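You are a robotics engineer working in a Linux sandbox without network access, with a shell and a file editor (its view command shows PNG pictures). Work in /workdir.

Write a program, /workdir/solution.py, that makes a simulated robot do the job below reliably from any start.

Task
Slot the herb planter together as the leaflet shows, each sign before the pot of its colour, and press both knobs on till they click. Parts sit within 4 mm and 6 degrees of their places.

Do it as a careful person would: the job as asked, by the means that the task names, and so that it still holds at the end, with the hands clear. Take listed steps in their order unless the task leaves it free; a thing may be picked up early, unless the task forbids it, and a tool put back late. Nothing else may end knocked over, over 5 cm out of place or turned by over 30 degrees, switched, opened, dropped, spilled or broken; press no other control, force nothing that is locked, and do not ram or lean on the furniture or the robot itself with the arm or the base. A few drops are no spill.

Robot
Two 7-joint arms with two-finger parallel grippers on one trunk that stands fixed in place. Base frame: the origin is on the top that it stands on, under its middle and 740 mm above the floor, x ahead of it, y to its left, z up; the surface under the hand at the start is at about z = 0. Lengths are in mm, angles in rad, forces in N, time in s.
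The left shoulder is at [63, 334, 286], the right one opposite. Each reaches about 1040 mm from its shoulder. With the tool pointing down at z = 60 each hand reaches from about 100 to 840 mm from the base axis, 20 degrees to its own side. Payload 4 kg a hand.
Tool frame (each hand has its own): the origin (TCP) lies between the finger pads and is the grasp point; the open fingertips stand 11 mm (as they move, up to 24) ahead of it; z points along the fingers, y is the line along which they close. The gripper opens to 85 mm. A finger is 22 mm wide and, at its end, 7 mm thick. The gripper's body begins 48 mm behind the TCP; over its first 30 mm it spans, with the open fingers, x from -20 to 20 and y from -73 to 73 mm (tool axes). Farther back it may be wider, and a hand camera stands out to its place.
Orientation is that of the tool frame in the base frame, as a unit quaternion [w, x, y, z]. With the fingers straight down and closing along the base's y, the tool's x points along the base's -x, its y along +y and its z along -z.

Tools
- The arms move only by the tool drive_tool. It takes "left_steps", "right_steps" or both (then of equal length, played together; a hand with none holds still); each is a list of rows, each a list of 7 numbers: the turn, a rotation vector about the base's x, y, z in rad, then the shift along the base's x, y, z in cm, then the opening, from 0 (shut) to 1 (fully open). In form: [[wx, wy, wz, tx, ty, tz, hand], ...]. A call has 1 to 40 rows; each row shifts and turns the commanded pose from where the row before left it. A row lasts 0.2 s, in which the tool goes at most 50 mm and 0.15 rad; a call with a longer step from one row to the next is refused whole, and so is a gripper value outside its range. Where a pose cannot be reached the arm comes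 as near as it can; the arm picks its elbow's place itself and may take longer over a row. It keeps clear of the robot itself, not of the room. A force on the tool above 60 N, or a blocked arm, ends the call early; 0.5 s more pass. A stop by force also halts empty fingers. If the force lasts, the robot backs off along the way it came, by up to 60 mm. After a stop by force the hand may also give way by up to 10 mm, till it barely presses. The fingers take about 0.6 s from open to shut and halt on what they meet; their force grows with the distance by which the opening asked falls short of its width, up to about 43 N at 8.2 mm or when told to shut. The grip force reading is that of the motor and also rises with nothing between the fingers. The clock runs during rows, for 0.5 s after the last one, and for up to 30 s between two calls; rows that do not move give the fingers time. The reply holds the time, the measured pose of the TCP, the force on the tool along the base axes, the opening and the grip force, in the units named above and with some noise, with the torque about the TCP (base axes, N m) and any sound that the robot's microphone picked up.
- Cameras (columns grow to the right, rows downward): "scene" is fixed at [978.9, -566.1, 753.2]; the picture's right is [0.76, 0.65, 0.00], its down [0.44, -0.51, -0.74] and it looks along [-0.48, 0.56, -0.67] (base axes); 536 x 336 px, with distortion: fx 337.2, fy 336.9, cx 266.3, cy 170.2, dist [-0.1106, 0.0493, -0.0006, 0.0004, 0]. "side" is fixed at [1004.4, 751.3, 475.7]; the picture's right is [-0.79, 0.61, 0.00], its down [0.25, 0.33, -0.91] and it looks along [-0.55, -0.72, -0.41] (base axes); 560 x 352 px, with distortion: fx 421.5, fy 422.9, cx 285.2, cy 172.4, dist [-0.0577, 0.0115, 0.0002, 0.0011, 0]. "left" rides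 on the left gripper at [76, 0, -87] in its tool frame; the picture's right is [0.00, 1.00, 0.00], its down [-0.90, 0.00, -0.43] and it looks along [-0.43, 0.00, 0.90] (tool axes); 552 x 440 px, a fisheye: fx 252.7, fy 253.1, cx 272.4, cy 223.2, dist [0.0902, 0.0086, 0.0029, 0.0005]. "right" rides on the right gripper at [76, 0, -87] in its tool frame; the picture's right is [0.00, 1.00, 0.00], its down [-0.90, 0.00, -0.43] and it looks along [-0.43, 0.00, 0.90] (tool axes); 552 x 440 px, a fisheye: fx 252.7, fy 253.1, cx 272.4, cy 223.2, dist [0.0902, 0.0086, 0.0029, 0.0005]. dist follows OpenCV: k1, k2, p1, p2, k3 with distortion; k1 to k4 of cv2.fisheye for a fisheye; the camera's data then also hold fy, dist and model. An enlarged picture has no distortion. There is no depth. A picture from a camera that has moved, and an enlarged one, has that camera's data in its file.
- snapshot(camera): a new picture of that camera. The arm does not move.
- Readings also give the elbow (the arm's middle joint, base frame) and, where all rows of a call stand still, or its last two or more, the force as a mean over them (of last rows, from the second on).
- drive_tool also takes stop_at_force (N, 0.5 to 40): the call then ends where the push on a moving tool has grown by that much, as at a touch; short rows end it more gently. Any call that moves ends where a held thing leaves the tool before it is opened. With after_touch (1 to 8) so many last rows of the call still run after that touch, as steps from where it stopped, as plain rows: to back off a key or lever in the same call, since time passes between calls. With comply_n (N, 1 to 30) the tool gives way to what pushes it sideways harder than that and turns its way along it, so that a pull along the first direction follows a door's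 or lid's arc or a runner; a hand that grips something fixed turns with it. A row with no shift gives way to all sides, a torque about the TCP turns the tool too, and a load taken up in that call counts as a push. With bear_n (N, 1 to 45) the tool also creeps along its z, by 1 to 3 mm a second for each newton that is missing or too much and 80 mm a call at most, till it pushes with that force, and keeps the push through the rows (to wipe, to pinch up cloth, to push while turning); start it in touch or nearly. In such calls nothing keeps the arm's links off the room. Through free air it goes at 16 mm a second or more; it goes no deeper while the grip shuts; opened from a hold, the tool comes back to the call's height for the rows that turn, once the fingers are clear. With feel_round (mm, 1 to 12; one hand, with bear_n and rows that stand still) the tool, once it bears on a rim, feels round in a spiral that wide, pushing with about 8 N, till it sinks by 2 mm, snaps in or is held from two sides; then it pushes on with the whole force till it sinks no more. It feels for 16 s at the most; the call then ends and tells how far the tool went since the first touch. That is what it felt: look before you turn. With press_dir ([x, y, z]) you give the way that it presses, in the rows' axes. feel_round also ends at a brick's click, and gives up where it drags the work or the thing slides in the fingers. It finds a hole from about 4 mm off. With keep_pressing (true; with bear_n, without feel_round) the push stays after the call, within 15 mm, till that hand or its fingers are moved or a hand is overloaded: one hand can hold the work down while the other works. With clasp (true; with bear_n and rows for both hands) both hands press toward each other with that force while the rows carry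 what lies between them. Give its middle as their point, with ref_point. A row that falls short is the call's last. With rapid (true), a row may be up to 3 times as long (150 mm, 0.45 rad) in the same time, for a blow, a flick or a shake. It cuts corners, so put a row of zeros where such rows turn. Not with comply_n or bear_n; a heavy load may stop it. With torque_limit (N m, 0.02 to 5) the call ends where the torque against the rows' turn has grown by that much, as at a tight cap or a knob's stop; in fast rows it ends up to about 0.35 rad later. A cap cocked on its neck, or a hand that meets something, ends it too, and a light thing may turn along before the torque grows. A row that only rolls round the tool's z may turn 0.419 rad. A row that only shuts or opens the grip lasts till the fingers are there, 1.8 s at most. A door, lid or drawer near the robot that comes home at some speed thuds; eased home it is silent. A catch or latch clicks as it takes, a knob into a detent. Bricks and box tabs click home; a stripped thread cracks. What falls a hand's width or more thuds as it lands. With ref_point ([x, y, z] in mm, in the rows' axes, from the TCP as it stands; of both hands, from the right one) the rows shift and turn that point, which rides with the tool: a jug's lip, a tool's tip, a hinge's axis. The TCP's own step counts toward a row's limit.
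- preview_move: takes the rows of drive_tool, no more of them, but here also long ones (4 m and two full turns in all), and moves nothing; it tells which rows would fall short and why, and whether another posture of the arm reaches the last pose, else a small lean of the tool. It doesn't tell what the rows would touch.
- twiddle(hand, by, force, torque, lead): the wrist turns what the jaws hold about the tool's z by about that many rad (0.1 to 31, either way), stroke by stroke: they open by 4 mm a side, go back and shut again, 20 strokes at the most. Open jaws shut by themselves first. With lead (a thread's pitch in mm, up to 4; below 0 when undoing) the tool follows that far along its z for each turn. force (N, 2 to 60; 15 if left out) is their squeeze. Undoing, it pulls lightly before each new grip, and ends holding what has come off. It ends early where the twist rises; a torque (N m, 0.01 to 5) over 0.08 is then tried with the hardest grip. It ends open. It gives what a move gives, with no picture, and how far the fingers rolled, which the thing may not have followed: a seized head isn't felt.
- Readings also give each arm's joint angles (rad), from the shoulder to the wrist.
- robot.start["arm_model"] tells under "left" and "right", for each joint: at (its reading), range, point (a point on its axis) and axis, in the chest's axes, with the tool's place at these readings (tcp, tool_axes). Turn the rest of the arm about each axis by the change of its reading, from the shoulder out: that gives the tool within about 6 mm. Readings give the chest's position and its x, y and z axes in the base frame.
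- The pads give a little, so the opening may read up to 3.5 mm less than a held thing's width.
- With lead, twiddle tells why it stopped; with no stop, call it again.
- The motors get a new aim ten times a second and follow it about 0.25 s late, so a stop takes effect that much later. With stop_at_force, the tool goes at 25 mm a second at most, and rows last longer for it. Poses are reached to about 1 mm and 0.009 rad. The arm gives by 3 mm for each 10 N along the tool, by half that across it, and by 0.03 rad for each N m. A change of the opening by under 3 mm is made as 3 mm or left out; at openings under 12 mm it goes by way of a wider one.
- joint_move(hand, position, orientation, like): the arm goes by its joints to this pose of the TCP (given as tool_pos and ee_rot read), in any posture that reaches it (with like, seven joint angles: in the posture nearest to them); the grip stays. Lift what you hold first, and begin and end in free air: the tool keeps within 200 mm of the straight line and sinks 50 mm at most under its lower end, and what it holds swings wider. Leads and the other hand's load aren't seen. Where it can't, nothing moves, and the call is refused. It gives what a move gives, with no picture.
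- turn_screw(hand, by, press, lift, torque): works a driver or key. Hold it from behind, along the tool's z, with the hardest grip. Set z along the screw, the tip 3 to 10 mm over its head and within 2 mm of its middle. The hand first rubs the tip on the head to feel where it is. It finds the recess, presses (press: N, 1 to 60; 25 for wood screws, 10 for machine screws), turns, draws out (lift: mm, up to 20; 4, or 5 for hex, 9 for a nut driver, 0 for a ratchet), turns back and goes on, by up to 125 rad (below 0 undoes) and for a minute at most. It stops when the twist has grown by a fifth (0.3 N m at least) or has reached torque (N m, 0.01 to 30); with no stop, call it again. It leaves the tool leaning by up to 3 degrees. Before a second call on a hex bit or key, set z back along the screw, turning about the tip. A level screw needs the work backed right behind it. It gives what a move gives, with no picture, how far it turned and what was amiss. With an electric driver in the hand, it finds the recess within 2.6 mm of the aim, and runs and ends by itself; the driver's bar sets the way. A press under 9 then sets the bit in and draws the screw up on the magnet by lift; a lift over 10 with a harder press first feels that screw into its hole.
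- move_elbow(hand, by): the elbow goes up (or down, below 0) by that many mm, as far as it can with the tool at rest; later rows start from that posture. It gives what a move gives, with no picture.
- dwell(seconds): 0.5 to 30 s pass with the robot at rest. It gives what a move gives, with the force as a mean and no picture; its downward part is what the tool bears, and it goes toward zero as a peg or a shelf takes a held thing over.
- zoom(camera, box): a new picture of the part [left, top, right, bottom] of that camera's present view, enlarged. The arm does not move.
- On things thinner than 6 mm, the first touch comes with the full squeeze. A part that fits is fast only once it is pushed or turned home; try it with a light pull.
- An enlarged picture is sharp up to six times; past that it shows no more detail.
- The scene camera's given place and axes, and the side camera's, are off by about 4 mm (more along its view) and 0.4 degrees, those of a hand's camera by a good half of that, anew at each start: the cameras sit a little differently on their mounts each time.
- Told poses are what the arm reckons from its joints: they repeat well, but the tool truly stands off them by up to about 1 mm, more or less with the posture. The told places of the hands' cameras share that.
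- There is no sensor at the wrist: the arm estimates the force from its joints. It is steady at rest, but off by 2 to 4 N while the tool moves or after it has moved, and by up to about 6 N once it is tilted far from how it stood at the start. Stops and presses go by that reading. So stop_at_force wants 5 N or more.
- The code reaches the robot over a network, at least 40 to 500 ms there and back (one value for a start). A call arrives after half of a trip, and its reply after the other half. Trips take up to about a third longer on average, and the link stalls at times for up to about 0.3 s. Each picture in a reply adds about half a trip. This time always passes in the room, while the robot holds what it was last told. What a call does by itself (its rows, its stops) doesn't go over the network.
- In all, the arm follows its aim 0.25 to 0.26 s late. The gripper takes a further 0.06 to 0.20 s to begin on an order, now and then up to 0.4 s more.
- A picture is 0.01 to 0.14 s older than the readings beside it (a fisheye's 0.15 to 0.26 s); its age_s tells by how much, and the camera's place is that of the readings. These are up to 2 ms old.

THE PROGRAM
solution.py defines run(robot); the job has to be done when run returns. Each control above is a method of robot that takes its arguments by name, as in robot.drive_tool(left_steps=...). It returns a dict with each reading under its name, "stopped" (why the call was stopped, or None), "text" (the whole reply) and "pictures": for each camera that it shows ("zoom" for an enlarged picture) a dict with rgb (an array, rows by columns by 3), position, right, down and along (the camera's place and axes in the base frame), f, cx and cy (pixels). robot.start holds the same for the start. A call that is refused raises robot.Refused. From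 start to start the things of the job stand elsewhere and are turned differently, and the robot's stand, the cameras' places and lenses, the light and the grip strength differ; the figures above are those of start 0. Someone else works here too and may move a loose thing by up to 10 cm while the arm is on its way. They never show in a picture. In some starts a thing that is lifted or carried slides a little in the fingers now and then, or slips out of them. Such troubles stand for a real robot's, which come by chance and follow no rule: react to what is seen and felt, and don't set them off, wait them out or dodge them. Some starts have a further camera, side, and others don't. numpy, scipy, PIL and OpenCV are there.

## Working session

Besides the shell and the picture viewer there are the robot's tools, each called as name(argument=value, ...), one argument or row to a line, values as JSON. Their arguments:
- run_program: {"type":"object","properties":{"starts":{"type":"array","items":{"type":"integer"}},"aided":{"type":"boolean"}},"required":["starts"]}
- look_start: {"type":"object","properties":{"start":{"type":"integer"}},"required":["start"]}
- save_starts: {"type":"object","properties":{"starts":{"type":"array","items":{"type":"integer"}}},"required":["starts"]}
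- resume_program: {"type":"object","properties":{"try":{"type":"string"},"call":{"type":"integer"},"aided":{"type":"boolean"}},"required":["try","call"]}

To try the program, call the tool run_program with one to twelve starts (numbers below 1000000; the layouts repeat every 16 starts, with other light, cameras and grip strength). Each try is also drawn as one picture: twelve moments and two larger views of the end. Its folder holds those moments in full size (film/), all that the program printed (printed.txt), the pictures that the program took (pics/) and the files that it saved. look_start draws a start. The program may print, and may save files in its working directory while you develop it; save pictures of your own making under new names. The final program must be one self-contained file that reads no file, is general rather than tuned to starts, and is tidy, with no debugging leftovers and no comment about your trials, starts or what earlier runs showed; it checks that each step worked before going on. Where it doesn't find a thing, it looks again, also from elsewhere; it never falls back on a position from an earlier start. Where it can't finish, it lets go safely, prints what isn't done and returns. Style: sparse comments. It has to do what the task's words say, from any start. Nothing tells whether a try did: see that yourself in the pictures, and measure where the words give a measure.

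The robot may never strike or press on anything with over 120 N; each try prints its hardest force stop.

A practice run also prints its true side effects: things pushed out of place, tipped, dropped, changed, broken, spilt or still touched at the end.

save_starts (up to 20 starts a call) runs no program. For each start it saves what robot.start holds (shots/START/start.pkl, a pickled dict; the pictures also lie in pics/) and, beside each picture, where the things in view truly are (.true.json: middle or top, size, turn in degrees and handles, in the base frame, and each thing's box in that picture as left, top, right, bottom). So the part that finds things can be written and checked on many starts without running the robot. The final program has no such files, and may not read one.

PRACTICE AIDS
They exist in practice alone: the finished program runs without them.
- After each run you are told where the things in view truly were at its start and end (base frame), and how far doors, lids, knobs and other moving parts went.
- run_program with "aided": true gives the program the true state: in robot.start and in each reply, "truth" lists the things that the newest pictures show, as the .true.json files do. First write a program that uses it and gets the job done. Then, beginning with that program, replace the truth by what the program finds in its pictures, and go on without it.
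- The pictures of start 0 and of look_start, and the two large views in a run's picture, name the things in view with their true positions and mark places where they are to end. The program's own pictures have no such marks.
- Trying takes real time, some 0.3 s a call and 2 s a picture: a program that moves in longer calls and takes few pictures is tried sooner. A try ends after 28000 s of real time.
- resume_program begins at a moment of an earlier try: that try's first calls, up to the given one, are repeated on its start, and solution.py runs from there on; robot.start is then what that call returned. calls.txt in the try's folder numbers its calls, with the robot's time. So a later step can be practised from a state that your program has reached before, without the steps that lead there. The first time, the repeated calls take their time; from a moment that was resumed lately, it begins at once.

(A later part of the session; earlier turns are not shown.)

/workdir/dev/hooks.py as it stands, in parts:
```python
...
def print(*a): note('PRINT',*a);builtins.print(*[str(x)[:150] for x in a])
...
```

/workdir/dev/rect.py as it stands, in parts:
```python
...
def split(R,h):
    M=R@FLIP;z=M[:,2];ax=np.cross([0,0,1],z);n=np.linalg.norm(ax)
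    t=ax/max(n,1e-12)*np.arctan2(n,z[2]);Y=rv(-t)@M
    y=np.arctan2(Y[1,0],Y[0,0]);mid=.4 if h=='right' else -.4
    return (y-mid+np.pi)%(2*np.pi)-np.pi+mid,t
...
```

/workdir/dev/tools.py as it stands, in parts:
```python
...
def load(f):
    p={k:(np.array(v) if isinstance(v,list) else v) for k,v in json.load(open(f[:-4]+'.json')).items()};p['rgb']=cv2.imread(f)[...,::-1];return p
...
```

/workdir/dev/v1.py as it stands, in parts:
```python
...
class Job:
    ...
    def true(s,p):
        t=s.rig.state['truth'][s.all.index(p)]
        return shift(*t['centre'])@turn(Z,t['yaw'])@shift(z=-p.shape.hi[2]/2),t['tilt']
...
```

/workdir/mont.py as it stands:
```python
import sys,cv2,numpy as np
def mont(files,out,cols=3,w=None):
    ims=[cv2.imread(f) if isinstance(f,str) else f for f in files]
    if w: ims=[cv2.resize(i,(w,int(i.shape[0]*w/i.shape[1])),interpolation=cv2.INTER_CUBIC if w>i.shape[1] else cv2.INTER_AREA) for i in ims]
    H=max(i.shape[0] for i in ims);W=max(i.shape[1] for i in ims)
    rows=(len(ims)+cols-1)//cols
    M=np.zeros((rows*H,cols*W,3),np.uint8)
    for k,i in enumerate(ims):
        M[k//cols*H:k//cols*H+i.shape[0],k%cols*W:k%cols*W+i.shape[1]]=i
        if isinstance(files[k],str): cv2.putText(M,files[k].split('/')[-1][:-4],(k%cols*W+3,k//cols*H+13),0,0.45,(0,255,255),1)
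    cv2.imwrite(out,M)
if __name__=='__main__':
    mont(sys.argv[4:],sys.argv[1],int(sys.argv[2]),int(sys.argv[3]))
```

```bash
cd /workdir && cat src/e_bench.py
```

```text
# ---------------------------------------------------------------- where things are

LOOKOUTS = ((490, 330, 320), (580, 190, 290), (400, 430, 290))
FOUND, SURE = 0.4, 0.6
IN_HAND = (0.7, 3, 0.7), (2, 0.5, 2)
KNOB_TURNS = [turn(Z, yaw) @ turn(X, tilt) for tilt, step in ((0, 360), (20, 90), (90, 45), (180, 360))
              for yaw in range(0, 360, step)]
CORNERS = np.array(list(product((-1, 1), (-1, 1), (0,))))


def as_one(parts):
    whole = copy(parts[0])
    whole.shape = joined(parts)
    return whole


def move_along(parts, T):
    """Moves parts together, so that the first comes to the given pose."""
    motion = T @ inv(parts[0].T)
    for part in parts:
        part.T = motion @ part.T


def arch(poses, heights):
    """Four waypoints that keep a straight path above the given heights; none if it is already."""
    if (heights <= poses[:, 2, 3]).all():
        return []
    top = heights.max()
    first, last = np.flatnonzero(heights > top - 25)[[0, -1]]

    def foot(slope):
        share = np.arange(len(slope)) / max(len(slope), 1)
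        return ((slope - share * top) / (1 - share)).max() if len(slope) else top

    stops = [(0, foot(heights[:first])), (first, top), (last, top), (-1, foot(heights[:last:-1]))]
    return [shift(z=max(0, height - poses[k, 2, 3])) @ poses[k] for k, height in stops]


class Bench:
    """Keeps track of the things on the table and moves the hands among them."""

    def __init__(self, robot):
        self.rig = Rig(robot)
        self.cameras = list(self.rig.lenses)
        self.floor, self.leaflet = Part("floor"), Part("leaflet")
        self.panels = [Part("panel", None, (x, 0, 7), (u, 66, 6)) for x, u in ((-110, 62.5), (110, 110.5))]
        rails = [Part("rail", None, (0, y, 24), (0, v, 6)) for y, v in ((41, 76), (-41, 114))]
        self.deck, bar = Part("deck", None, (0, 0, 60), (0, -59.5, 20)), Part("bar", None, (0, 0, 138), (0, 33, 20))
        pots = [Part("pot", colour, (x, 6, 18), (*place, 6))
                for colour, x, place in zip(COLOURS, (-68, 0, 68), ((-97.5, 90), (-9.5, 90), (-53.5, 14)))]
        signs = [Part("sign", colour, (x, -31, 36), (*place, 6))
                 for colour, x, place in zip(COLOURS, (-68, 0, 68), SIGN_STANDS)]
        knobs = [Part("knob", None, (x, 0, 147), (107, -56, 6)) for x in (-110, 110)]
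        self.order = [*self.panels, *rails, self.deck, *pots, *signs, bar, *knobs]
        self.kits = [[Part("pot board"), *self.panels, *pots, *signs], [Part("rail board"), *rails, self.deck, bar]]
        self.things = [self.floor, self.leaflet, *(kit[0] for kit in self.kits), *self.order]
        self.built, self.lost = [self.floor], {}
        self.held = self.grasp = None

    def known(self, but=()):
        return [thing for thing in self.things if thing.T is not None and thing not in but]

    def relief(self, but):
        return Relief(np.vstack([np.zeros((1, 3))] + [thing.points for thing in self.known(but)]))

    def holds(self, hand):
        return self.held is not None and self.grasp.hand == hand

    def follow_hand(self):
        if self.held:
            self.held.T = self.rig.tool(self.grasp.hand) @ inv(self.grasp.tool)

    def look(self, points, margin=15, cameras=None):
        self.follow_hand()
        return self.rig.views(self.cameras if cameras is None else cameras, points, margin)

    def route(self, hand, goal):
        """Waypoints that lead over whatever stands between the hand and the goal."""
        body = gripper_body(round(self.rig.opening(hand)), round(self.rig.jaws[hand]))[0][::5]
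        if self.holds(hand):
            body = np.vstack([body, apply(inv(self.grasp.tool), self.held.shape.points[::3])])
        poses = np.array([self.rig.aim[hand], *self.rig.path(hand, [goal], 30)])
        heights = poses[:, 2, 3] + self.relief([self.held]).overlap(poses, body, 3)
        for clearance in (32, 22, 12) if self.holds(hand) else (14, 6):
            way = arch(poses, heights + clearance) + [goal]
            if np.isfinite(self.rig.effort(hand, np.array(way))).all():
                break
        return way

    def travel(self, hand, goal):
        self.rig.move(hand, *self.route(hand, goal), speed=120 if self.holds(hand) else 200)
        self.follow_hand()

    def park(self, hand, lookout=LOOKOUTS[0]):
        rig = self.rig
        goal = downward(np.multiply(lookout, (1, 1 if hand == "left" else -1, 1)), 0)
        if norm(apply(rig.tool(hand), 100 * X) - apply(goal, 100 * X)) < 8:
            return
        self.travel(hand, goal)
        if not self.holds(hand):
            rig.grip(hand, 85)
            rig.relax(hand)

    def rating(self, views, part, scene):
        """From 0 to 1: how well the pictures bear a part's pose out, and it keeps out of other things."""
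        core = apply(part.T, part.shape.skin[::5, :3] - 2 * part.shape.skin[::5, 3:6])
        near = [t for t in scene if norm(t.middle - part.middle) < t.shape.radius + part.shape.radius]
        gaps = [core[:, 2]] + [t.shape.distance(apply(inv(t.T), core)) for t in near]
        clash = sum((gap < 0).mean() for gap in gaps)
        colour, likelihood = colour_agreement(views, part, scene), 1 if part.T[2, 2] > 0.7 else 0.93
        if part is not self.held and min(gap.min() for gap in gaps) > 9:
            likelihood *= 0.65
        return agreement(views, [part], scene) * min(1, 0.3 + colour) * max(0, 1 - 2 * clash) * likelihood

    def choose(self, views, part, scene, poses, turns, shifts, frame=None):
        """Fits a part from each pose and keeps the best, favouring the first; gives its rating."""
        results = []
        for T in poses:
            if all(part.shape.gap(T, done) > 1.2 for _, done in results):
                part.T, trial = T, [copy(view) for view in views]
                freedom = Freedom([part], turns, shifts, shift(*part.middle) if frame is None else frame)
                fit(trial, [part], [freedom, *self.leeway(trial, part)], scene, (1.5, 0.5))
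                results.append((self.rating(trial, part, scene) - 0.03 * bool(results), part.T))
        note("    choose", part.name, np.array([r for r, _ in results]))  #dev
        rating, part.T = max(results, key=lambda result: result[0])
        return rating

    def leeway(self, views, part):
        """What is left of the cameras' errors; the nearer a camera is, the more it is trusted."""
        return [Freedom([view], 0.02, 0.6 if norm(view.eye - part.middle) > 260 else 0.05, limit=3) for view in views]

    def confirm(self, part):
        """Takes a close look at a loose part; tells whether it is about where it is thought to be."""
        shape, before, scene, views = part.shape, part.T, self.known([part]), self.look(part.points, 22)
        for span, count in ((8, 2), (min(25, shape.radius), 5)):
            guesses = around(shape, before, 500 * count ** 2, np.degrees(0.75 * span / shape.levers), span, before)
            poses = [part.T, *search(views, shape, guesses, tolerance=3 + span / 4, count=count)]
            if part.kind == "knob":
                poses += [shift(*apply(poses[1], shape.middle)) @ T @ shift(*-shape.middle) for T in KNOB_TURNS]
            rating = self.choose(views, part, scene, poses, np.degrees(3 / shape.radius), 2)
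            if rating > SURE:
                break
        sunk = self.relief([part, self.held]).overlap(part.T[None], shape.hull, 0)[0] - 0.4
        part.T = shift(z=sunk * (0 < sunk < 2.5)) @ most_like(part, part.T, before) if rating > FOUND else before
        dbg("confirm " + part.name, views, [part], self.things, rating)  #dev
        return rating > FOUND

    def tiles(self, near, size):
        """Places to look at, from each lookout in turn: the likeliest, then all over the table."""
        grid = np.array(list(product(np.arange(230 + size, 780, 1.8 * size), np.arange(size - 580, 600, 1.8 * size), [0])))
        for lookout in LOOKOUTS:
            for hand in sorted(HANDS, key=lambda h: abs(self.rig.aim[h][1, 3])):
                self.park(hand, lookout)
            yield from [near * (1, 1, 0), *grid[norm(grid - near).argsort()]]

    def find_group(self, parts, near, cameras):
        """Finds things that stand together, flat on the table."""
        whole, scene, flat = as_one(parts), self.known(parts), np.array([1, 1, 0])
        for centre in self.tiles(near, 200):
            views = self.look(centre + 190 * CORNERS, 12, cameras)
            if views:
                guesses = around(whole.shape, shift(*centre), 30000, 180 * Z, 200 * flat)
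                poses = search(views, whole.shape, guesses, scene, Z, flat, tolerance=20, count=3)
                rating = self.choose(views, whole, scene, poses, (0.2, 0.2, 2), (4, 4, 2))
                dbg("group " + whole.name, views, parts[:0], self.things, rating)  #dev
                if rating > FOUND:
                    return move_along(parts, shift(*whole.T[:2, 3]) @ turn(Z, heading(whole.T)))
        raise Missing(f"the {whole.name} was not found")

    def seek(self, part, centre):
        """Looks round a place for a part that may lie in any way; tells whether it is there."""
        shape, scene, relief = part.shape, self.known([part]), self.relief([part, self.held])
        views = self.look(centre * (1, 1, 0) + 130 * CORNERS + 30 * Z, shape.radius / 2 + 20)
        if not views:
            return False
        rests, count = resting_turns(part.kind), 20000 if part.kind == "knob" else 60000
        tilts = RANDOM.normal(0, 1, (count, 3)) * RANDOM.choice((0, 0, 0.3, 1), (count, 1))
        guesses = scatter(shape, rests[RANDOM.integers(len(rests), size=count)], tilts, np.zeros(3))
        guesses = scatter(shape, guesses, np.outer(RANDOM.uniform(-np.pi, np.pi, count), Z), np.zeros(3))
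        guesses[:, :3, 3] = centre + RANDOM.uniform(-130, 130, (count, 3)) - guesses[:, :3, :3] @ shape.middle
        guesses[:, 2, 3] += relief.overlap(guesses, shape.hull, 1) - 1.5
        poses = search(views, shape, guesses, scene, tolerance=np.clip(shape.radius / 3, 7, 20), count=5)
        rating = self.choose(views, part, scene, poses, 5, 3)
        dbg("loose " + part.name, views, [part], self.things, rating)  #dev
        return rating > FOUND / 4 and self.confirm(part)

    def find_loose(self, part, near):
        part.T = None
        for centre in self.tiles(near, 130):
            if self.seek(part, centre):
                return
            part.T = None
        raise Missing(f"the {part.name} was not found")

    def find_leaflet(self):
        """The leaflet only matters as something to keep clear of."""
        sheet, flat, place = self.leaflet, np.array([1, 1, 0]), shift(300) @ turn(Z, 90)
        views = self.look(apply(place, sheet.shape.hull), 90)
        guesses = around(sheet.shape, place, 12000, 35 * Z, (130, 200, 0))
        poses = search(views, sheet.shape, guesses, self.known(), Z, flat, tolerance=20, count=3)
        rating = self.choose(views, sheet, self.known([sheet]), poses, 1, 3)
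        dbg("leaflet", views, [sheet], self.things, rating)  #dev
        if rating < FOUND / 2:
            sheet.T = None

    def register(self, views):
        """Moves views together till they show the floor where it is thought to be."""
        floor = copy(self.floor)
        guesses = around(floor.shape, floor.T, 4000, (0, 0, 3), (20, 20, 8))
        poses = search(views, floor.shape, guesses, turns=Z, tolerance=8, count=3)
        if self.choose(views, floor, [], poses, (0.3, 0.3, 1), 3) < FOUND:
            raise Trouble("the floor is not where it was")
        offset, freedom = inv(floor.T) @ self.floor.T, Freedom(views, 0.03, 0.15, self.floor.T)
        freedom.move(np.r_[rotvec(offset[:3, :3]), offset[:3, 3]])
        return freedom

    def calibrate(self):
        """Measures how the cameras sit on their mounts, from looks at the floor from several sides."""
        rig, floor, looks, freedoms = self.rig, self.floor, {}, []
        for hand in HANDS:
            self.park(other(hand))
            bearing, looks[hand] = np.degrees(rig.arm(hand, downward(floor.middle, 0))[1]), []
            for yaw in (80, 0, -80):
                self.travel(hand, downward(floor.middle + 130 * Z, bearing / 2 + yaw) @ shift(-15))
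                views = [v for x in (-70, 70) for v in self.look(apply(floor.T, (x, 0, 18)), 75, [hand])]
                freedoms.append(self.register(views))
                looks[hand] += views
            freedoms.append(Freedom(looks[hand], 0.05, 0.5, floor.T))
            self.park(hand)
        for camera in rig.fixed:
            looks[camera] = self.look(floor.points, 30, [camera])
            freedoms.append(self.register(looks[camera]))
        mounts = {camera: Freedom(views, *((0.25, 2.5) if camera in HANDS else (0.4, 5))) for camera, views in looks.items()}
        views = sum(looks.values(), [])
        fit(views, [floor], [*freedoms, *mounts.values(), Freedom([floor], 2 * Z, (6, 6, 0))], (), (1.0, 0.5, 0.3))
        dbg("calib", views, [floor], self.things, np.array([agreement([v], [floor]) for v in views]))  #dev
        note("  strain", np.array([np.abs(f.total / f.spread).max() for f in freedoms]))  #dev
        strained = any(np.abs(f.total / f.spread).max() > 15 for f in freedoms)
        if strained or min(agreement([view], [floor]) for view in views) < 0.7 * FOUND:
            raise Trouble("the cameras disagree about the floor")
        for camera, mount in mounts.items():
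            rig.mount[camera] = rig.mount[camera] @ mount.motion

    def sharpen_fixed_cameras(self):
        parts = [self.floor, *self.kits[0], *self.kits[1]]
        looks = {camera: [v for group in (self.built, *self.kits) for v in self.look(group[0].points, 40, [camera])]
                 for camera in self.cameras}
        freedoms = {camera: Freedom(views, *((0.02, 0.3) if camera in HANDS else (0.3, 4))) for camera, views in looks.items()}
        boards = [Freedom(kit, Z, (2, 2, 0), kit[0].T) for kit in self.kits]
        fit(sum(looks.values(), []), parts, [*freedoms.values(), *boards], self.known())
        dbg("sharpen", sum(looks.values(), []), parts, self.things, np.array([agreement([v], parts) for v in sum(looks.values(), [])]))  #dev
        for camera in self.rig.fixed:
            self.rig.mount[camera] = self.rig.mount[camera] @ freedoms[camera].motion

    def survey(self):
        for thing in self.things:
            thing.T = None
        for hand in HANDS:
            self.rig.move(hand, shift(z=max(0, LOOKOUTS[0][2] - self.rig.aim[hand][2, 3])) @ self.rig.aim[hand])
        self.floor.T = shift(z=-100)
        self.find_group(self.built, MIDDLE, ["left"])
        if heading(self.floor.T) < 0:
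            self.floor.T = self.floor.T @ turn(Z, 180)
        self.calibrate()
        for kit, side in zip(self.kits, (Y, -Y)):
            for part in kit:
                part.T = shift(z=-200) @ part.stored
            self.find_group(kit, MIDDLE + 300 * side, HANDS)
        self.sharpen_fixed_cameras()
        self.find_leaflet()

    def review(self):
        """Checks where everything is, and looks for whatever has moved."""
        for hand in sorted(HANDS, key=lambda h: self.rig.aim[h][2, 3]):
            self.park(hand)
        for group in (self.built, *self.kits):
            views, before = self.look(np.vstack([part.points for part in group])), group[0].T
            fit(views, group, [Freedom(group, Z, (2, 2, 0), before), *self.leeway(views, group[0])], self.known())
            dbg("review", views, group, self.things, agreement(views, group, self.known()))  #dev
            if agreement(views, group, self.known()) < FOUND:
                self.find_group(group, group[0].middle, self.cameras)
                if group is self.built and self.deck not in group:
                    move_along(group, most_like(self.floor, self.floor.T, before))
        for part in self.known([self.held]):
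            if part in self.order and not (self.stays(part) if part in self.built else self.confirm(part)):
                self.lose(part)
        for part in list(self.lost):
            self.find_loose(part, self.lost[part])
            del self.lost[part]

    def lose(self, part):
        self.unpack(part)
        self.built = [thing for thing in self.built if thing is not part]
        self.lost[part], part.T = part.middle, None
        if part is self.held:
            self.held = None

    def unpack(self, part):
        self.kits = [[thing for thing in kit if thing is not part] for kit in self.kits]

    def mates(self, part):
        """The points of a part that lead the way, and the places on the planter that take them."""
        x, y, _ = part.seat[:3, 3]
        tabs = [apply(panel.T, (0, 0, 150)) for panel in self.panels]
        if part.kind == "panel":
            return np.outer((-24, 24), Y), apply(self.floor.T, [(x, -24, 18), (x, 24, 18)])
        if part.kind == "rail":
            return np.outer((-110, 110), X), np.array([apply(panel.T, (0, y, 53)) for panel in self.panels])
        if part.kind in ("deck", "bar"):
            return np.outer((-110, 110), X), np.array(tabs)
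        return np.zeros((1, 3)), np.array([tabs[int(x > 0)] if part.kind == "knob" else apply(self.deck.T, (x, y, 6))])

    def mouth(self, part):
        """A part's pose as it begins to enter its place."""
        tips, holes = self.mates(part)
        yaw = heading(self.floor.T)
        if len(tips) > 1:
            yaw = np.degrees(np.arctan2(*(holes[1] - holes[0])[1::-1]) - np.arctan2(*(tips[1] - tips[0])[1::-1]))
        return shift(*holes.mean(0)) @ turn(Z, yaw)

    def refit_planter(self, views, focus):
        """Fits the planter, with the play of its joints, together with the part in the hand."""
        base = shift(*self.floor.T[:2, 3]) @ turn(Z, heading(self.floor.T))
        move_along(self.built, base)
        freedoms = [Freedom(self.built, (0.1, 0.1, 1), (2, 2, 0.7), base), *self.leeway(views, focus)]
        for part in self.built[1:]:
            if part.kind == "panel":
                freedoms.append(Freedom([part], (0.1, 1, 0.3), (0.2, 0.2, 0.1), part.T @ shift(z=11)))
            else:
                part.T = base @ part.seat
                freedoms.append(Freedom([part], (0.05 if part is self.deck else 0.5, 0.05, 0.2), (0.4, 0.4, 0.1)))
        if self.held:
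            freedoms.append(Freedom([self.held], *IN_HAND, self.rig.tool(self.grasp.hand)))
        fit(views, self.built + [self.held] * bool(self.held), freedoms, self.known())
        borne_out, visible = np.transpose([support(views, [part], self.known()) for part in self.built])
        note("    planter", borne_out / (visible + 1), visible.round())  #dev
        return borne_out.sum() > FOUND * visible.sum() and (borne_out > FOUND / 2 * (visible - 100)).all()

    def refit_held(self, views):
        """Measures how the part lies in the fingers; it may have slid along them."""
        part, tool = self.held, self.rig.tool(self.grasp.hand)
        before, scene, along = part.T, self.known([part]), X + Z
        for count, turns, shifts in ((1500, 8, 10), (15000, 90, 60)):
            guesses = around(part.shape, before, count, turns * Y, shifts * along, tool)
            poses = search(views, part.shape, guesses, (), Y, along, tool, 3 + shifts / 6, 2)
            rating = self.choose(views, part, scene, [before, *poses], *IN_HAND, tool)
            if rating > FOUND:
                break
        part.T = most_like(part, part.T, before)
        self.grasp = self.grasp._replace(tool=inv(part.T) @ tool)
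        dbg("held " + part.name, views, [part], self.things, rating)  #dev
        if rating < FOUND / 2:
            raise Trouble(f"the {part.name} cannot be made out in the hand")

    def gauge(self):
        """Measures the held part and its place against each other."""
        part, hand = self.held, self.grasp.hand
        self.follow_hand()
        holes = self.mates(part)[1]
        views = self.look(np.vstack([part.points, holes]), 25, [hand])
        for points in holes if np.ptp(holes, axis=0).max() > 100 else [holes]:
            views += self.look(points, 35, [hand])
        views += self.look(np.vstack([part.points, self.floor.points]), 10, [c for c in self.cameras if c != hand])
        self.refit_held(views)
        steady = self.refit_planter(views, part)
        dbg("gauge " + part.name, views, self.built + [part], self.things, np.array([agreement(views, self.built, self.known())] + [agreement([v], [part], self.known()) for v in views]))  #dev
        if not steady:
            raise Trouble("the planter is not where it was")
        self.grasp = self.grasp._replace(tool=inv(part.T) @ self.rig.tool(hand))

    def is_seated(self, part):
        """Looks at a part that was left in the planter, and notes how it lies."""
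        seat, scene = self.floor.T @ part.seat, self.known([part])
        views = self.look(apply(seat, part.shape.hull), 25)
        guesses = around(part.shape, shift(z=8) @ seat, 2500, np.degrees(7 / part.shape.radius), (3, 3, 10))
        rating = self.choose(views, part, scene, [seat, *search(views, part.shape, guesses, tolerance=5, count=2)], 1.5, 1)
        part.T = most_like(part, part.T, seat)
        off = inv(seat) @ part.T  #dev
        dbg("seated " + part.name, views, [part], self.things, np.r_[rating, off[:3, 3], np.degrees(rotvec(off[:3, :3]))])  #dev
        return rating > 0.7 * FOUND and self.at_seat(part)

    def at_seat(self, part):
        seat = self.floor.T @ part.seat
        twist = np.degrees(norm(rotvec((inv(seat) @ most_like(part, part.T, seat))[:3, :3])))
        return norm(part.middle - apply(seat, part.shape.middle)) < 3.2 and twist < (12 if part.kind == "knob" else 5.5)

    def stays(self, part):
        """Tells whether a part is still in its place; the deck locks the panels and rails in."""
        return (part.kind in ("panel", "rail") and self.deck in self.built) or self.is_seated(part)
```

```bash
cd /workdir && cat src/f_job.py; cat dev/hooks.py dev/drops.py dev/sub.py; cat /tmp/cfg.py
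```

```text
# ---------------------------------------------------------------- the job

NUDGES = ((0, 0), (0, 0), (0, 1), (0, -1), (1, 0), (-1, 0))


class Job(Bench):
    def __init__(self, robot):
        super().__init__(robot)
        self.cramped = set()

    def planner(self, part):
        return Planner(self.rig, part, self.known(), self.floor.T @ part.seat)

    def standoff(self, part, grasp, gap):
        """The tool pose from which the fingertips have that far to go to the part."""
        points = apply(inv(grasp.tool), part.shape.points)
        nearest = points[norm(points[:, :2]) < 45, 2].min()
        return part.T @ grasp.tool @ shift(z=nearest - reach(grasp.opening) - gap)

    def plan_grasp(self, part, hands):
        for grasp in self.planner(part).ways_to_take(hands):
            self.park(other(grasp.hand))
            way = self.route(grasp.hand, self.standoff(part, grasp, 30))
            if self.rig.can_follow(grasp.hand, way + [part.T @ grasp.tool]):
                note("  grasp", grasp.hand, round(grasp.cost, 2), grasp.width, grasp.opening, "tip", apply(grasp.tool, (0, 0, reach(grasp.width))), "z", grasp.tool[:3, 2], "yaw", np.degrees(yaw_of(part.T @ grasp.tool)).round())  #dev
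                return grasp
        return None if hands is HANDS else self.plan_grasp(part, HANDS)

    def close_on(self, part, grasp):
        """Comes along the fingers and pinches the part; gives the grasp as it came out."""
        rig, hand, goal = self.rig, grasp.hand, part.T @ grasp.tool
        rig.move(hand, self.standoff(part, grasp, 8), speed=100)
        if not rig.creep(hand, goal, 8):
            note("  touched", (inv(goal) @ rig.tool(hand))[:3, 3], rig.force(hand))  #dev
            if norm((rig.tool(hand) - goal)[:3, 3]) > 4:
                raise Trouble(f"the fingers met something on their way to the {part.name}")
            rig.move(hand, rig.tool(hand) @ shift(z=reach(grasp.opening) - reach(grasp.width) - 0.5))
        rig.grip(hand, 0)
        note("  grip", rig.opening(hand), rig.force(hand))  #dev
        if abs(rig.opening(hand) + 1 - grasp.width) > 3.5 or rig.opening(hand) < 1.5:
            rig.grip(hand, grasp.opening)
            raise Trouble(f"the fingers did not get the {part.name}")
        return grasp._replace(tool=grasp.tool @ shift(*(inv(goal) @ rig.tool(hand))[:3, 3] * (X + Z)))

    def pick(self, part):
        hands = HANDS
        for _ in range(4):
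            grasp, planned, place = self.plan_grasp(part, hands), part.T, part.middle
            if grasp is None:
                if part in self.cramped:
                    self.drag(part)
                self.cramped.add(part)
                raise Trouble(f"the {part.name} lay where the fingers could not take it")
            hands = [grasp.hand]
            self.rig.jaws[grasp.hand] = grasp.opening
            self.travel(grasp.hand, self.standoff(part, grasp, 30))
            if not (self.confirm(part) or self.seek(part, place)):
                part.T = planned
                self.lose(part)
                raise Trouble(f"the {part.name} is not where it was")
            if part.shape.gap(part.T, planned) < 2.5:
                break
            if norm(part.middle - place) > 12:
                self.unpack(part)
                raise Trouble(f"the {part.name} has moved")
        self.grasp, self.held = self.close_on(part, grasp), part
        self.unpack(part)
        self.rig.move(grasp.hand, shift(z=35) @ self.rig.aim[grasp.hand], speed=45)
        self.check_hold()
        self.refit_held(self.look(part.points, 25))

    def drag(self, part):
        rig = self.rig
        for hand, touch, way in islice(self.planner(part).drags(), 6):
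            self.park(other(hand))
            rig.jaws[hand], above = 0, shift(z=20) @ touch
            if rig.can_follow(hand, self.route(hand, above) + [touch, way @ touch]):
                note("  drag", hand, touch[:3, 3], way[:3, 3])  #dev
                self.travel(hand, above)
                rig.creep(hand, shift(z=-9) @ touch, 7)
                rig.drive(hand, [shift(z=-4) @ rig.aim[hand]] * 2)
                start = rig.tool(hand)
                rig.creep(hand, way @ rig.aim[hand], 16)
                note("  dragged", (rig.tool(hand) - start)[:3, 3], rig.force(hand))  #dev
                part.T = shift(*(rig.tool(hand) - start)[:2, 3]) @ part.T
                return rig.move(hand, shift(z=40) @ rig.aim[hand], speed=60)

    def let_go(self, opening, way, distance):
        hand = self.grasp.hand
        self.follow_hand()
        self.held = None
        self.rig.grip(hand, opening)
        self.rig.move(hand, shift(*way * distance) @ self.rig.aim[hand], speed=80)

    def line_up(self, target):
        """Brings the leading points of the held part over their places, as closely as the arm can."""
        rig, hand, tips = self.rig, self.grasp.hand, self.mates(self.held)[0]
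        goal = target @ self.grasp.tool
        for attempt in range(6):
            self.follow_hand()
            miss = apply(self.held.T, tips) - apply(target, tips)
            if norm(miss[:, :2]).max() < 0.55:
                break
            if attempt:
                goal = pose(goal[:3, :3], rig.aim[hand][:3, 3] - 0.6 * miss.mean(0))
            rig.move(hand, goal)
        self.follow_hand()
        note("  lined up", attempt, norm((apply(self.held.T, tips) - apply(target, tips))[:, :2]))  #dev

    def insert(self, part):
        rig, hand = self.rig, self.grasp.hand
        self.travel(hand, shift(z=35) @ self.mouth(part) @ self.grasp.tool)
        self.check_hold()
        self.gauge()
        for attempt, nudge in enumerate(NUDGES):
            rig.move(hand, shift(z=4) @ self.mouth(part) @ self.grasp.tool, speed=70)
            self.gauge()
            self.line_up(self.mouth(part) @ shift(*nudge, 3))
            seat, top = self.floor.T @ part.seat, rig.aim[hand]
            early = self.planner(part).release_height((seat @ self.grasp.tool)[None], self.grasp.width, True)[0]
            early = min(early, FREE_FALL[part.kind] + 3)
            way = part.T[2, 3] - seat[2, 3] - (early or -3.5)
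            free = rig.creep(hand, shift(z=-way) @ top, 15 if attempt else 10, speed=15 + way / 10)
            self.check_hold()
            if free and rig.force(hand)[2] < 4:
                self.refit_held(self.look(part.points, 25))
            short = part.T[2, 3] - seat[2, 3] - early
            note("  in", free, "early", round(early, 1), "short", round(short, 1), "tilt", round(angle(part.T[:3, 2], Z), 1), rig.force(hand))  #dev
            if short < (4 if part.kind == "knob" else 2.5) and norm((part.T - seat)[:2, 3]) < 4:
                return self.let_go(self.grasp.width + SPARE_OPENINGS[-1], Z, part.shape.hi[2] / 3 + 35)
            rig.move(hand, top, speed=40)
        raise Trouble(f"the {part.name} does not go in")

    def check_hold(self):
        self.follow_hand()
        if self.held and self.rig.opening(self.grasp.hand) < 1.5:
            raise Trouble(f"the {self.held.name} slipped out of the fingers")

    def hand_over(self, part, planner, taker):
        rig, giver = self.rig, self.grasp.hand
        for meeting in islice(planner.meetings(self.grasp, taker), 8):
            if (rig.can_follow(giver, self.route(giver, meeting @ self.grasp.tool))
                    and rig.can_follow(taker.hand, [meeting @ taker.tool @ shift(z=-back) for back in (90, 0)])):
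                break
        else:
            return False
        self.travel(giver, meeting @ self.grasp.tool)
        rig.jaws[taker.hand] = taker.opening
        rig.move(taker.hand, *self.route(taker.hand, self.standoff(part, taker, 130)), self.standoff(part, taker, 35))
        self.check_hold()
        self.refit_held(self.look(part.points, 25))
        taker = self.close_on(part, taker)
        opening, self.grasp = self.grasp.opening, taker
        rig.grip(giver, opening)
        rig.move(giver, rig.aim[giver] @ shift(z=-130), speed=100)
        self.park(giver)
        self.check_hold()
        return True

    def set_down(self, part, planner):
        rig, hand = self.rig, self.grasp.hand
        for _, place in islice(planner.set_downs([self.grasp]), 8):
            above = shift(z=15) @ place @ self.grasp.tool
            if rig.can_follow(hand, self.route(hand, above) + [place @ self.grasp.tool]):
                self.travel(hand, above)
                break
        self.lower_and_let_go()

    def lower_and_let_go(self):
        hand = self.grasp.hand
        self.follow_hand()
        self.rig.creep(hand, shift(z=-4 - self.held.points[:, 2].min()) @ self.rig.aim[hand], 8)
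        self.let_go(self.grasp.opening, -self.rig.aim[hand][:3, 2], 70)

    def use_hold(self, part):
        """Seats the held part if its grasp allows; else gets a better one. Tells whether it was put in."""
        planner, hand = self.planner(part), self.grasp.hand
        self.park(other(hand))
        for grasp in planner.seatings(self.grasp)[:6]:
            over = shift(z=35) @ self.mouth(part) @ grasp.tool
            if self.rig.can_follow(hand, [over, planner.seats[0] @ grasp.tool]):
                self.grasp = grasp
                self.insert(part)
                return True
        if not any(self.hand_over(part, planner, taker) for _, taker in islice(planner.handovers([self.grasp]), 3)):
            self.set_down(part, planner)
        return False

    def press(self, knob):
        """Pushes on a knob with the shut fingertips, harder and harder, till it clicks."""
        rig, top = self.rig, apply(knob.T, (0, 0, knob.shape.hi[2]))
        ways = [(hand, downward(top + reach(0) * Z, yaw)) for hand in HANDS for yaw in range(-90, 91, 30)]
        hand, touch = min(ways, key=lambda way: rig.effort(way[0], way[1]) + norm((rig.aim[way[0]] - way[1])[:3, 3]) / 900)
        self.park(other(hand))
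        rig.jaws[hand] = 0
        self.travel(hand, shift(z=12) @ touch)
        rig.move(hand, shift(z=2) @ touch, speed=30)
        for _ in range(18):
            note("  press", (rig.tool(hand) - touch)[:3, 3], (rig.aim[hand] - touch)[:3, 3], rig.force(hand), rig.sounds[-1])  #dev
            if self.clicked() or rig.force(hand)[2] > 50:
                break
            drift = (rig.tool(hand) - touch)[:2, 3]
            if not rig.drive(hand, [shift(*-0.7 * drift, -3) @ rig.aim[hand]] * 2):
                break
        rig.move(hand, touch, shift(z=40) @ touch, speed=50)

    def clicked(self):
        return any("snap" in sound or "click" in sound for sound in self.rig.sounds)

    def attempt(self, part):
        """Does the next thing that a part needs; tells whether it is in place now."""
        if part.T is None:
            self.find_loose(part, (self.kits[0][0].T @ part.stored)[:3, 3])
        if part is not self.held and not self.at_seat(part):
            self.pick(part)
        if self.held:
            self.rig.sounds.clear()
            if not self.use_hold(part):
                return False
        self.refit_planter(self.look(np.vstack([thing.points for thing in self.built + [part]])), part)
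        if not self.is_seated(part):
            raise Trouble(f"the {part.name} does not sit in its place")
        if part.kind == "knob":
            self.press(part)
            if not self.clicked():
                raise Trouble("the knob has not clicked")
        return True

    def recover(self):
        rig = self.rig
        rig.call("dwell", seconds=1.5)
        self.follow_hand()
        if self.held and rig.opening(self.grasp.hand) < 1.5:
            self.lose(self.held)
        for hand in HANDS:
            if rig.tool(hand)[2, 3] < 260:
                way = Z if self.holds(hand) else -rig.tool(hand)[:3, 2]
                rig.drive(hand, rig.path(hand, [shift(*50 * way) @ rig.aim[hand]], 60))
        if self.held:
            self.follow_hand()
            self.refit_held(self.look(self.held.points, 60))
        self.review()

    def assemble(self):
        """Goes through the leaflet's steps; within a step, a part that gives trouble waits for the others."""
        setbacks, troubled = dict.fromkeys(self.order, 0), False
        while pending := [part for part in self.order if part not in self.built]:
            step = [part for part in pending if part.kind == pending[0].kind]
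            part = self.held or min(step, key=lambda p: (p in self.cramped, setbacks[p] // 3))
            if setbacks[part] >= 15:
                raise Missing(f"the {part.name} could not be put in")
            note("==", part.name, self.rig.state["t"], troubled)  #dev
            try:
                if troubled:
                    self.recover()
                    troubled = False
                elif part not in step:
                    self.set_down(part, self.planner(part))
                elif self.attempt(part):
                    self.built.append(part)
                else:
                    setbacks[part] += 1
            except Trouble as trouble:
                print(f"{part.name}: {trouble}")
                setbacks[part], troubled = setbacks[part] + 1, True

    def prepare(self):
        for _ in range(3):
            try:
                return self.survey()
            except Trouble as trouble:
                print(f"survey: {trouble}")
        raise Missing("the table could not be surveyed")

    def stand_clear(self):
        for step in [self.lower_and_let_go] * bool(self.held) + [lambda h=hand: self.park(h) for hand in HANDS]:
            try:
                step()
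            except Trouble as trouble:
                print(trouble)


def run(robot):
    job = Job(robot)
    try:
        job.prepare()
        job.assemble()
    except Missing as reason:
        print(f"Stopping: {reason}")
    finally:
        job.stand_clear()
    undone = [part.name for part in job.order if part not in job.built or not job.stays(part)]
    print("Not done: " + ", ".join(undone) if undone else "The planter is assembled and both knobs have clicked.")


import pickle,time,traceback,builtins
np.set_printoptions(precision=2,suppress=True,linewidth=200)
SPENT={};NCALL=[0];LOG=[];DBG=[];_out=open('out.txt','w');TRUTH=[None];_c0=time.process_time()
def note(*a,**k): builtins.print(NCALL[0],*a,**k,file=_out,flush=True)
def print(*a): note('PRINT',*a);builtins.print(*[str(x)[:150] for x in a])
_vi=View.__init__
def _init(self,camera,picture,mount,grippers):
    _vi(self,camera,picture,mount,grippers);self.n=NCALL[0]
View.__init__=_init
_KINDS=['floor','panel','rail','panel','rail','deck','bar','green pot','green sign','orange pot','orange sign','purple pot','purple sign','knob','knob']
def err(p):
    if not TRUTH[0] or p.name not in _KINDS or p.T is None: return ''
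    c=apply(p.T,(0,0,p.shape.hi[2]/2));t=min((t for t in TRUTH[0] if p.kind in t['name'] and 'board' not in t['name']),key=lambda t:norm(c-t['centre']),default=None)
    if t is None: return ''
    return f"err {c-t['centre']} yaw {0 if p.kind in ROUND else (heading(p.T)-t['yaw']+90)%180-90:.1f} tilt {angle(p.T[:3,2],Z):.1f}/{t.get('tilt')}"
def dbg(tag,views,parts,scene,info=''):
    note(f'  [{len(DBG)}]',tag,np.round(info,2),err(parts[-1]) if parts else '','cpu %.0f'%(time.process_time()-_c0))
    DBG.append((tag,NCALL[0],[(v.n,v.camera,v.T.copy()) for v in views],[(p.kind,p.colour,p.T.copy(),p in parts) for p in dict.fromkeys([*parts,*scene]) if p.T is not None]))
class Spy:
    def __init__(s,r):
        s._r=r;s.start=dict(r.start);s.Refused=r.Refused;LOG.append((0,'start',{},{a:b for a,b in r.start.items() if a!='pictures'}));TRUTH[0]=r.start.get('truth')
        if 'NOSIDE' in globals() and int(r.start['left_tool_pos'][1]*10)%NOSIDE==0: s.start['pictures']={a:b for a,b in r.start['pictures'].items() if a!='side'}
    def __getattr__(s,name):
        def f(**k):
            t=time.time();r=getattr(s._r,name)(**k);NCALL[0]+=1;SPENT.setdefault(k.get('camera',name),[]).append(time.time()-t)
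            if 'left_tool_pos' in r and r.get('truth'):TRUTH[0]=r['truth']
            if name=='preview_move' and 'fall short' in r['text']:note('  preview:',r['text'][:200].replace('\n',' '))
            LOG.append((NCALL[0],name,k,{a:b for a,b in r.items() if a!='pictures'} if name!='zoom' else {}));return r
        return f
_run=run
def run(robot):
    t=time.time();c=time.process_time()
    try:_run(Spy(robot))
    except BaseException:
        note(traceback.format_exc());raise
    finally:
        note({k:(len(v),round(sum(v))) for k,v in SPENT.items()})
        pickle.dump(LOG,open('log.pkl','wb'));pickle.dump(DBG,open('dbg.pkl','wb'))
        builtins.print('real %.0f s cpu %.0f s'%(time.time()-t,time.process_time()-c))
# practice only: opens my own fingers during a carry, to exercise the recovery code
_pick,_drive=Job.pick,Rig.drive
_D={'armed':None,'done':set(),'rng':None}
def pick(self,part):
    if _D['rng'] is None:
        _D['rng']=np.random.default_rng(int(abs(self.rig.robot.start['left_tool_pos'][0])*10)+SALT);_D['job']=self
    i=self.order.index(part);_D['armed']=None
    if i not in _D['done'] and _D['rng'].random()<CHANCE[part.kind]:
        _D['armed']=[_D['rng'].choice([_D['rng'].uniform(15,60),_D['rng'].uniform(60,260)]),0]
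    _D['done'].add(i)
    return _pick(self,part)
def drive(self,hand,poses,**o):
    a=_D['armed']
    if a and _D['job'].holds(hand) and not o:
        d=a[1]+np.cumsum([norm((q-p)[:3,3]) for p,q in zip([self.aim[hand],*poses],poses)]);a[1]=d[-1]
        if d[-1]>a[0]:
            k=int(np.argmax(d>a[0]));_D['armed']=None
            _drive(self,hand,poses[:k+1]);self.grip(hand,self.opening(hand)+8);self.call('dwell',seconds=0.6);self.grip(hand,0)
            print('TEST DROP',_D['job'].held.name,round(d[k]),self.tool(hand)[:3,3].round(),'opening',self.opening(hand))
            self.state=dict(self.state,stopped='test drop');self.aim[hand]=self.tool(hand);return False
    return _drive(self,hand,poses,**o)
Job.pick,Rig.drive=pick,drive
def sub(f,*pairs):
    f='/workdir/'+f;s=open(f).read()
    for a,b in pairs:
        assert s.count(a)==1,(f,a,s.count(a))
        s=s.replace(a,b)
    open(f,'w').write(s)
def between(f,a,b,new):
    f='/workdir/'+f;s=open(f).read();i=s.index(a);j=s.index(b,i+1);open(f,'w').write(s[:i]+new+s[j:])
SALT=2
CHANCE=dict(panel=.3,rail=.35,deck=.3,pot=.2,sign=.35,bar=.4,knob=.4)
NOSIDE=2
```

```bash
cd /workdir && cat dev/tools.py dev/o.sh; ls runs | tail -30; python3 - <<'E'
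import json,glob
for s in sorted(glob.glob('shots/*'),key=lambda x:int(x.split('/')[-1])):
    t={}
    for f in glob.glob(s+'/pics/*.true.json'):
        d=json.load(open(f))
        for o in (d if isinstance(d,list) else d.get('things',[])):
            if 'knob' in o['name']: t[tuple(o['centre'])]=o.get('tilt')
    print(s,t)
E
```

```text
import sys,json,glob,pickle,time,os
sys.path.insert(0,'/workdir')
from mont import mont
for _f in sorted(glob.glob('/workdir/src/*.py')): exec(compile(open(_f).read(),_f,'exec'))
np.set_printoptions(precision=2,suppress=True,linewidth=170)
def load(f):
    p={k:(np.array(v) if isinstance(v,list) else v) for k,v in json.load(open(f[:-4]+'.json')).items()};p['rgb']=cv2.imread(f)[...,::-1];return p
def mk(kind,c,yaw,colour=None):
    p=Part(kind,colour);p.T=shift(*c)@turn(Z,yaw);return p
def overlay(view,parts,scene=(),s=2,gam=.8):
    im=cv2.resize((255*(view.rgb[...,::-1]/255).clip(0,1)**gam).astype('u1'),None,fx=s,fy=s,interpolation=cv2.INTER_CUBIC)
    for o in outlines([view],parts,scene,1):
        off,w=o.match(.35)
        for p,k in zip(o.pixel,w/np.maximum(o.length,1e-6)):
            cv2.circle(im,tuple(np.round(((p+.5)*s-.5)*16).astype(int)),14,(0,255,0) if k>.4 else (0,0,255),-1,cv2.LINE_AA,4)
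    return im
def desc(T): return f'{T[:3,3]} yaw {heading(T):.2f} up {np.degrees(T[:2,2])}'
def rect(v,T,ur,vr,s=4,grid=10,gam=.7):
    u=np.arange(ur[0],ur[1],1/s);w=np.arange(vr[1],vr[0],-1/s);uu,vv=np.meshgrid(u,w)
    im=v.sample(v.project(apply(T,np.stack([uu,vv,0*uu],-1)))[0]);im=np.ascontiguousarray((255*(im[...,::-1]/255)**gam).astype('u1'));o=im.copy()
    for a in np.arange(np.ceil(ur[0]/grid)*grid,ur[1],grid):
        x=int(round((a-ur[0])*s));cv2.line(o,(x,0),(x,9999),(255,255,0),1);cv2.putText(im,'%g'%a,(x+2,10),0,.35,(0,255,255))
    for a in np.arange(np.ceil(vr[0]/grid)*grid,vr[1],grid):
        y=int(round((vr[1]-a)*s));cv2.line(o,(0,y),(9999,y),(255,255,0),1);cv2.putText(im,'%g'%a,(0,y-2),0,.35,(0,255,255))
    return cv2.addWeighted(im,.8,o,.2,0)
def dirs(n):
    n=str(n)
    if '/' in n: return [n]
    a,_,b=n.partition('.');return sorted(glob.glob(f'/workdir/runs/{int(a):03d}_'+(f'*start{b}' if b else '*')),key=lambda d:int(d.split('start')[-1].split('_')[0]))
class Run:
    def __init__(s,n):
        s.dir=dirs(n)[0];s.log=pickle.load(open(s.dir+'/log.pkl','rb'));s.dbg=pickle.load(open(s.dir+'/dbg.pkl','rb'))
        fs=sorted(glob.glob(s.dir+'/pics/*_zoom.png'),key=lambda f:int(os.path.basename(f).split('_')[0]))
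        s.files=dict(zip([l[0] for l in s.log if l[1]=='zoom'],fs))
    def state(s,n): return next(l[3] for l in s.log[n::-1] if 'left_tool_pos' in l[3])
    def tool(s,n,h):
        st=s.state(n);w,*q=st[h+'_ee_rot'];return pose(Rotation.from_quat([*q,w]).as_matrix(),st[h+'_tool_pos'])
    def view(s,n,T=None):
        st=s.state(n);v=View(s.log[n][2]['camera'],load(s.files[n]),np.eye(4),[(gripper_shape(round(st[h+'_opening'])),s.tool(n,h)) for h in HANDS]);v.n=n
        if T is not None:v.T=T.copy()
        return v
    def case(s,i):
        tag,n,vs,ps=s.dbg[i];views=[s.view(k,T) for k,c,T in vs];scene=[];parts=[]
        for kind,col,T,a in ps:
            p=Part(kind,col);p.T=T.copy();scene.append(p)
            if a:parts.append(p)
        return views,parts,scene
    def show(s,idx,out='/tmp/a.png',cols=4,w=490):
        ims=[]
        for i in idx:
            views,parts,scene=s.case(i)
            for v in views:
                im=overlay(v,parts,scene);cv2.putText(im,f'{i} {s.dbg[i][0]} {v.camera} {v.n}',(5,28),0,1,(0,255,255),2);ims.append(im)
        mont(ims,out,cols,w)
def note(*a): print(*a)
def dbg(tag,views,parts,scene,info=''): print(tag,np.round(info,2));LAST[:]=[views,parts,scene]
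LAST=[]
class Fake:
    class Refused(Exception):pass
    def __init__(s,n=0): s.start=pickle.load(open(f'/workdir/shots/{n}/start.pkl','rb'))
def true_job(tr,n=0):
    j=Job(Fake(n));o=j.order
    for p,i in zip([j.floor,*o],[0,1,3,2,4,5,7,9,11,8,10,12,6,13,14]):
        t=tr[i];p.T=shift(*t['centre'])@turn(Z,t['yaw'])@shift(z=-p.shape.hi[2]/2)
    for k in j.kits:k[0].T=k[1].T@inv(k[1].stored)
    return j
def replay(r,i):
    """A Job whose things and pictures are those of a logged case."""
    views,parts,scene=r.case(i);j=Job(Fake());j.things=scene;j.look=lambda *a,**k:views;return j,views,parts
def true_of(r,n,p):
    c=apply(p.T,(0,0,p.shape.hi[2]/2));t=min((t for t in r.state(n)['truth'] if p.kind in t['name'] and 'board' not in t['name']),key=lambda t:norm(c-t['centre']))
    return f"err {c-t['centre']} tilt {angle(p.T[:3,2],Z):.0f}/{t.get('tilt')}"
def job_at(r,i):
    """A Job with the things where a logged case had them, and that case's part."""
    views,parts,scene=r.case(i);j=Job(Fake(int(r.dir.split('start')[-1])%16));left=list(j.things);me=None
    for p in scene[len(parts):]+parts:
        q=next(t for t in left if t.name==p.name);left.remove(q);q.T=p.T;me=q
    j.look=lambda *a,**k:views
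    return j,me,views
def last(r,tag): return max(i for i,d in enumerate(r.dbg) if d[0]==tag)
#!/bin/bash
# o.sh RUN.START FROM TO : short log between two call numbers
r=${1%.*}; s=${1#*.}
awk -v a=$2 -v b=$3 '$1>=a && $1<=b' /workdir/runs/$(printf %03d $r)_start$s/out.txt | grep -v "choose" | grep -vE "(confirm .*|review) 0\.[5-9]" | sed 's/ cpu [0-9]*$//; s/  */ /g' | cut -c1-150
011_start7
011_start8
011_start9
012_start7
012_start8
013_start0
013_start1
013_start10
013_start11
013_start2
013_start3
013_start5
013_start8
014_start12
014_start13
014_start14
014_start15
014_start4
014_start6
014_start7
014_start9
015_start0
016_start0
016_start1
016_start12
016_start14
016_start15
016_start2
016_start3
016_start6
shots/0 {(642.0, 324.0, 9.0): 0, (539.0, 439.0, 15.0): 0}
shots/1 {(638.0, 394.0, 11.0): 17, (562.0, 427.0, 15.0): 0}
shots/2 {(572.0, 395.0, 15.0): 0, (650.0, 457.0, 15.0): 0}
shots/3 {(641.0, 450.0, 9.0): 0, (379.0, 460.0, 12.0): 18}
shots/4 {(682.0, 411.0, 15.0): 0, (585.0, 421.0, 15.0): 0}
shots/5 {(425.0, 460.0, 12.0): 18, (641.0, 344.0, 11.0): 18}
shots/6 {(683.0, 299.0, 12.0): 21, (572.0, 430.0, 15.0): 0}
shots/7 {(657.0, 437.0, 15.0): 0, (510.0, 461.0, 9.0): 0}
shots/8 {(627.0, 379.0, 15.0): 0, (642.0, 211.0, 11.0): 17}
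shots/9 {(601.0, 399.0, 15.0): 0, (563.0, 459.0, 9.0): 0}
shots/10 {(437.0, 461.0, 11.0): 17, (608.0, 433.0, 15.0): 0}
shots/11 {(591.0, 456.0, 12.0): 25, (652.0, 437.0, 9.0): 0}
shots/12 {(550.0, 430.0, 15.0): 0, (466.0, 376.0, 15.0): 0}
shots/13 {(552.0, 435.0, 15.0): 0, (640.0, 458.0, 9.0): 0}
shots/14 {(632.0, 456.0, 12.0): 26, (536.0, 393.0, 15.0): 0}
shots/15 {(652.0, 391.0, 15.0): 0, (652.0, 452.0, 15.0): 0}
```

```bash
cd /workdir && grep -n "knob" runs/016_start14/out.txt | cut -c1-190 | head -50
```

```text
356:611 == knob 603.5 False
357:616     choose knob [0.28 0.3  0.22 0.35 0.23]
358:616   [131] loose knob 0.35 err [-0.58  0.77 -3.15] yaw 0.0 tilt 127.6/26 cpu 125
359:618     choose knob [0.31 0.64 0.36 0.48 0.51 0.41 0.22 0.35 0.36 0.28 0.22 0.24 0.28 0.36 0.39]
360:618   [132] confirm knob 0.64 err [-1.78 -0.13 -0.74] yaw 0.0 tilt 16.5/26 cpu 125
362:622     choose knob [0.69 0.65 0.42 0.54 0.39 0.62 0.67 0.36 0.31 0.23 0.38 0.3  0.29 0.23 0.35 0.29 0.27]
363:622   [133] confirm knob 0.69 err [-1.71 -0.69  0.67] yaw 0.0 tilt 28.4/26 cpu 126
365:628     choose knob [0.68 0.54]
366:628   [134] held knob 0.68 err [-1.24 -1.15  0.18] yaw 0.0 tilt 26.8/28 cpu 127
367:633 PRINT TEST DROP knob 43 [634. 459.  72.] opening 0.0
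368:633 PRINT knob: test drop
369:633 == knob 629.3 True
389:672     choose knob [0.33 0.24 0.25 0.13 0.18]
390:672   [146] loose knob 0.33 err [-1.29  0.49 -4.06] yaw 0.0 tilt 165.9/0 cpu 134
391:674     choose knob [0.18 0.14 0.15 0.63 0.51 0.57 0.67 0.63 0.17 0.23 0.31 0.19 0.16 0.22 0.24 0.26 0.14]
392:674   [147] confirm knob 0.67 err [-1.42 -0.55  0.44] yaw 0.0 tilt 5.3/0 cpu 135
393:674 == knob 637.9 False
395:678     choose knob [0.83 0.77 0.74 0.75 0.7  0.45 0.75 0.77 0.19 0.2  0.36 0.33 0.28 0.26 0.28 0.32 0.31]
396:678   [148] confirm knob 0.83 err [-0.64 -0.78 -0.19] yaw 0.0 tilt 1.6/0 cpu 136
398:684     choose knob [0.73 0.69]
399:684   [149] held knob 0.73 err [-0.85 -0.12 -0.68] yaw 0.0 tilt 0.9/0 cpu 136
400:690     choose knob [0.7  0.56 0.61]
401:690   [150] held knob 0.7 err [-1.5  -0.09 -0.77] yaw 0.0 tilt 1.7/1 cpu 137
403:690   [151] gauge knob [0.7  0.89 0.75 0.5  0.35] err [-1.34 -0.21 -0.36] yaw 0.0 tilt 2.0/1 cpu 139
404:695     choose knob [0.72 0.71]
405:695   [152] held knob 0.72 err [-1.36  0.64 -0.78] yaw 0.0 tilt 0.8/1 cpu 139
407:695   [153] gauge knob [0.71 0.84 0.86 0.54 0.38] err [-1.29  0.61 -0.65] yaw 0.0 tilt 0.8/1 cpu 141
411:707     choose knob [0.88 0.71 0.69]
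412:707   [154] seated knob [ 0.88 -0.01 -0.02 -0.27 -0.04  0.61 -0.  ] err [-2.05  0.62 -1.82] yaw 0.0 tilt 0.6/0 cpu 142
418:714 == knob 696.9 False
419:719     choose knob [0.51 0.48 0.3  0.35 0.28]
420:719   [155] loose knob 0.51 err [-1.75  1.5  -1.99] yaw 0.0 tilt 170.9/180 cpu 144
421:721     choose knob [0.64 0.33 0.27 0.46 0.51 0.27 0.73 0.45 0.22 0.26 0.21 0.24 0.32 0.26 0.19 0.22 0.6 ]
422:721   [156] confirm knob 0.73 err [-1.45  0.34  0.86] yaw 0.0 tilt 2.3/180 cpu 144
424:725     choose knob [0.69 0.66 0.65 0.66 0.6  0.65 0.63 0.33 0.3  0.39 0.32 0.29 0.32 0.35 0.4  0.5 ]
425:725   [157] confirm knob 0.69 err [-1.76  0.3   1.01] yaw 0.0 tilt 1.5/180 cpu 145
427:731     choose knob [0.79 0.68 0.75]
428:731   [158] held knob 0.79 err [-1.7  -0.4   2.18] yaw 0.0 tilt 1.0/180 cpu 146
429:737     choose knob [0.75 0.24 0.65]
430:737   [159] held knob 0.75 err [-1.6  -0.2   1.98] yaw 0.0 tilt 0.4/179 cpu 146
432:737   [160] gauge knob [0.66 0.89 0.61 0.19 0.  ] err [-1.55 -0.26  2.07] yaw 0.0 tilt 0.5/179 cpu 148
433:742     choose knob [0.67 0.62 0.58]
434:742   [161] held knob 0.67 err [-0.6  -0.6   2.41] yaw 0.0 tilt 0.3/179 cpu 148
436:742   [162] gauge knob [0.67 0.76 0.78 0.22 0.15] err [-0.82 -0.54  2.  ] yaw 0.0 tilt 0.4/179 cpu 149
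439:750     choose knob [0.67 0.66 0.6 ]
440:750   [163] held knob 0.67 err [-0.75  0.21  2.4 ] yaw 0.0 tilt 0.5/179 cpu 150
442:750   [164] gauge knob [0.67 0.71 0.74 0.25 0.17] err [-1.06  0.27  1.9 ] yaw 0.0 tilt 0.6/179 cpu 151
445:757     choose knob [0.7  0.64 0.47]
446:757   [165] held knob 0.7 err [-1.2  -0.52  3.21] yaw 0.0 tilt 0.4/179 cpu 152
448:757   [166] gauge knob [0.68 0.79 0.8  0.22 0.16] err [-1.22 -0.54  3.12] yaw 0.0 tilt 1.1/179 cpu 153
```

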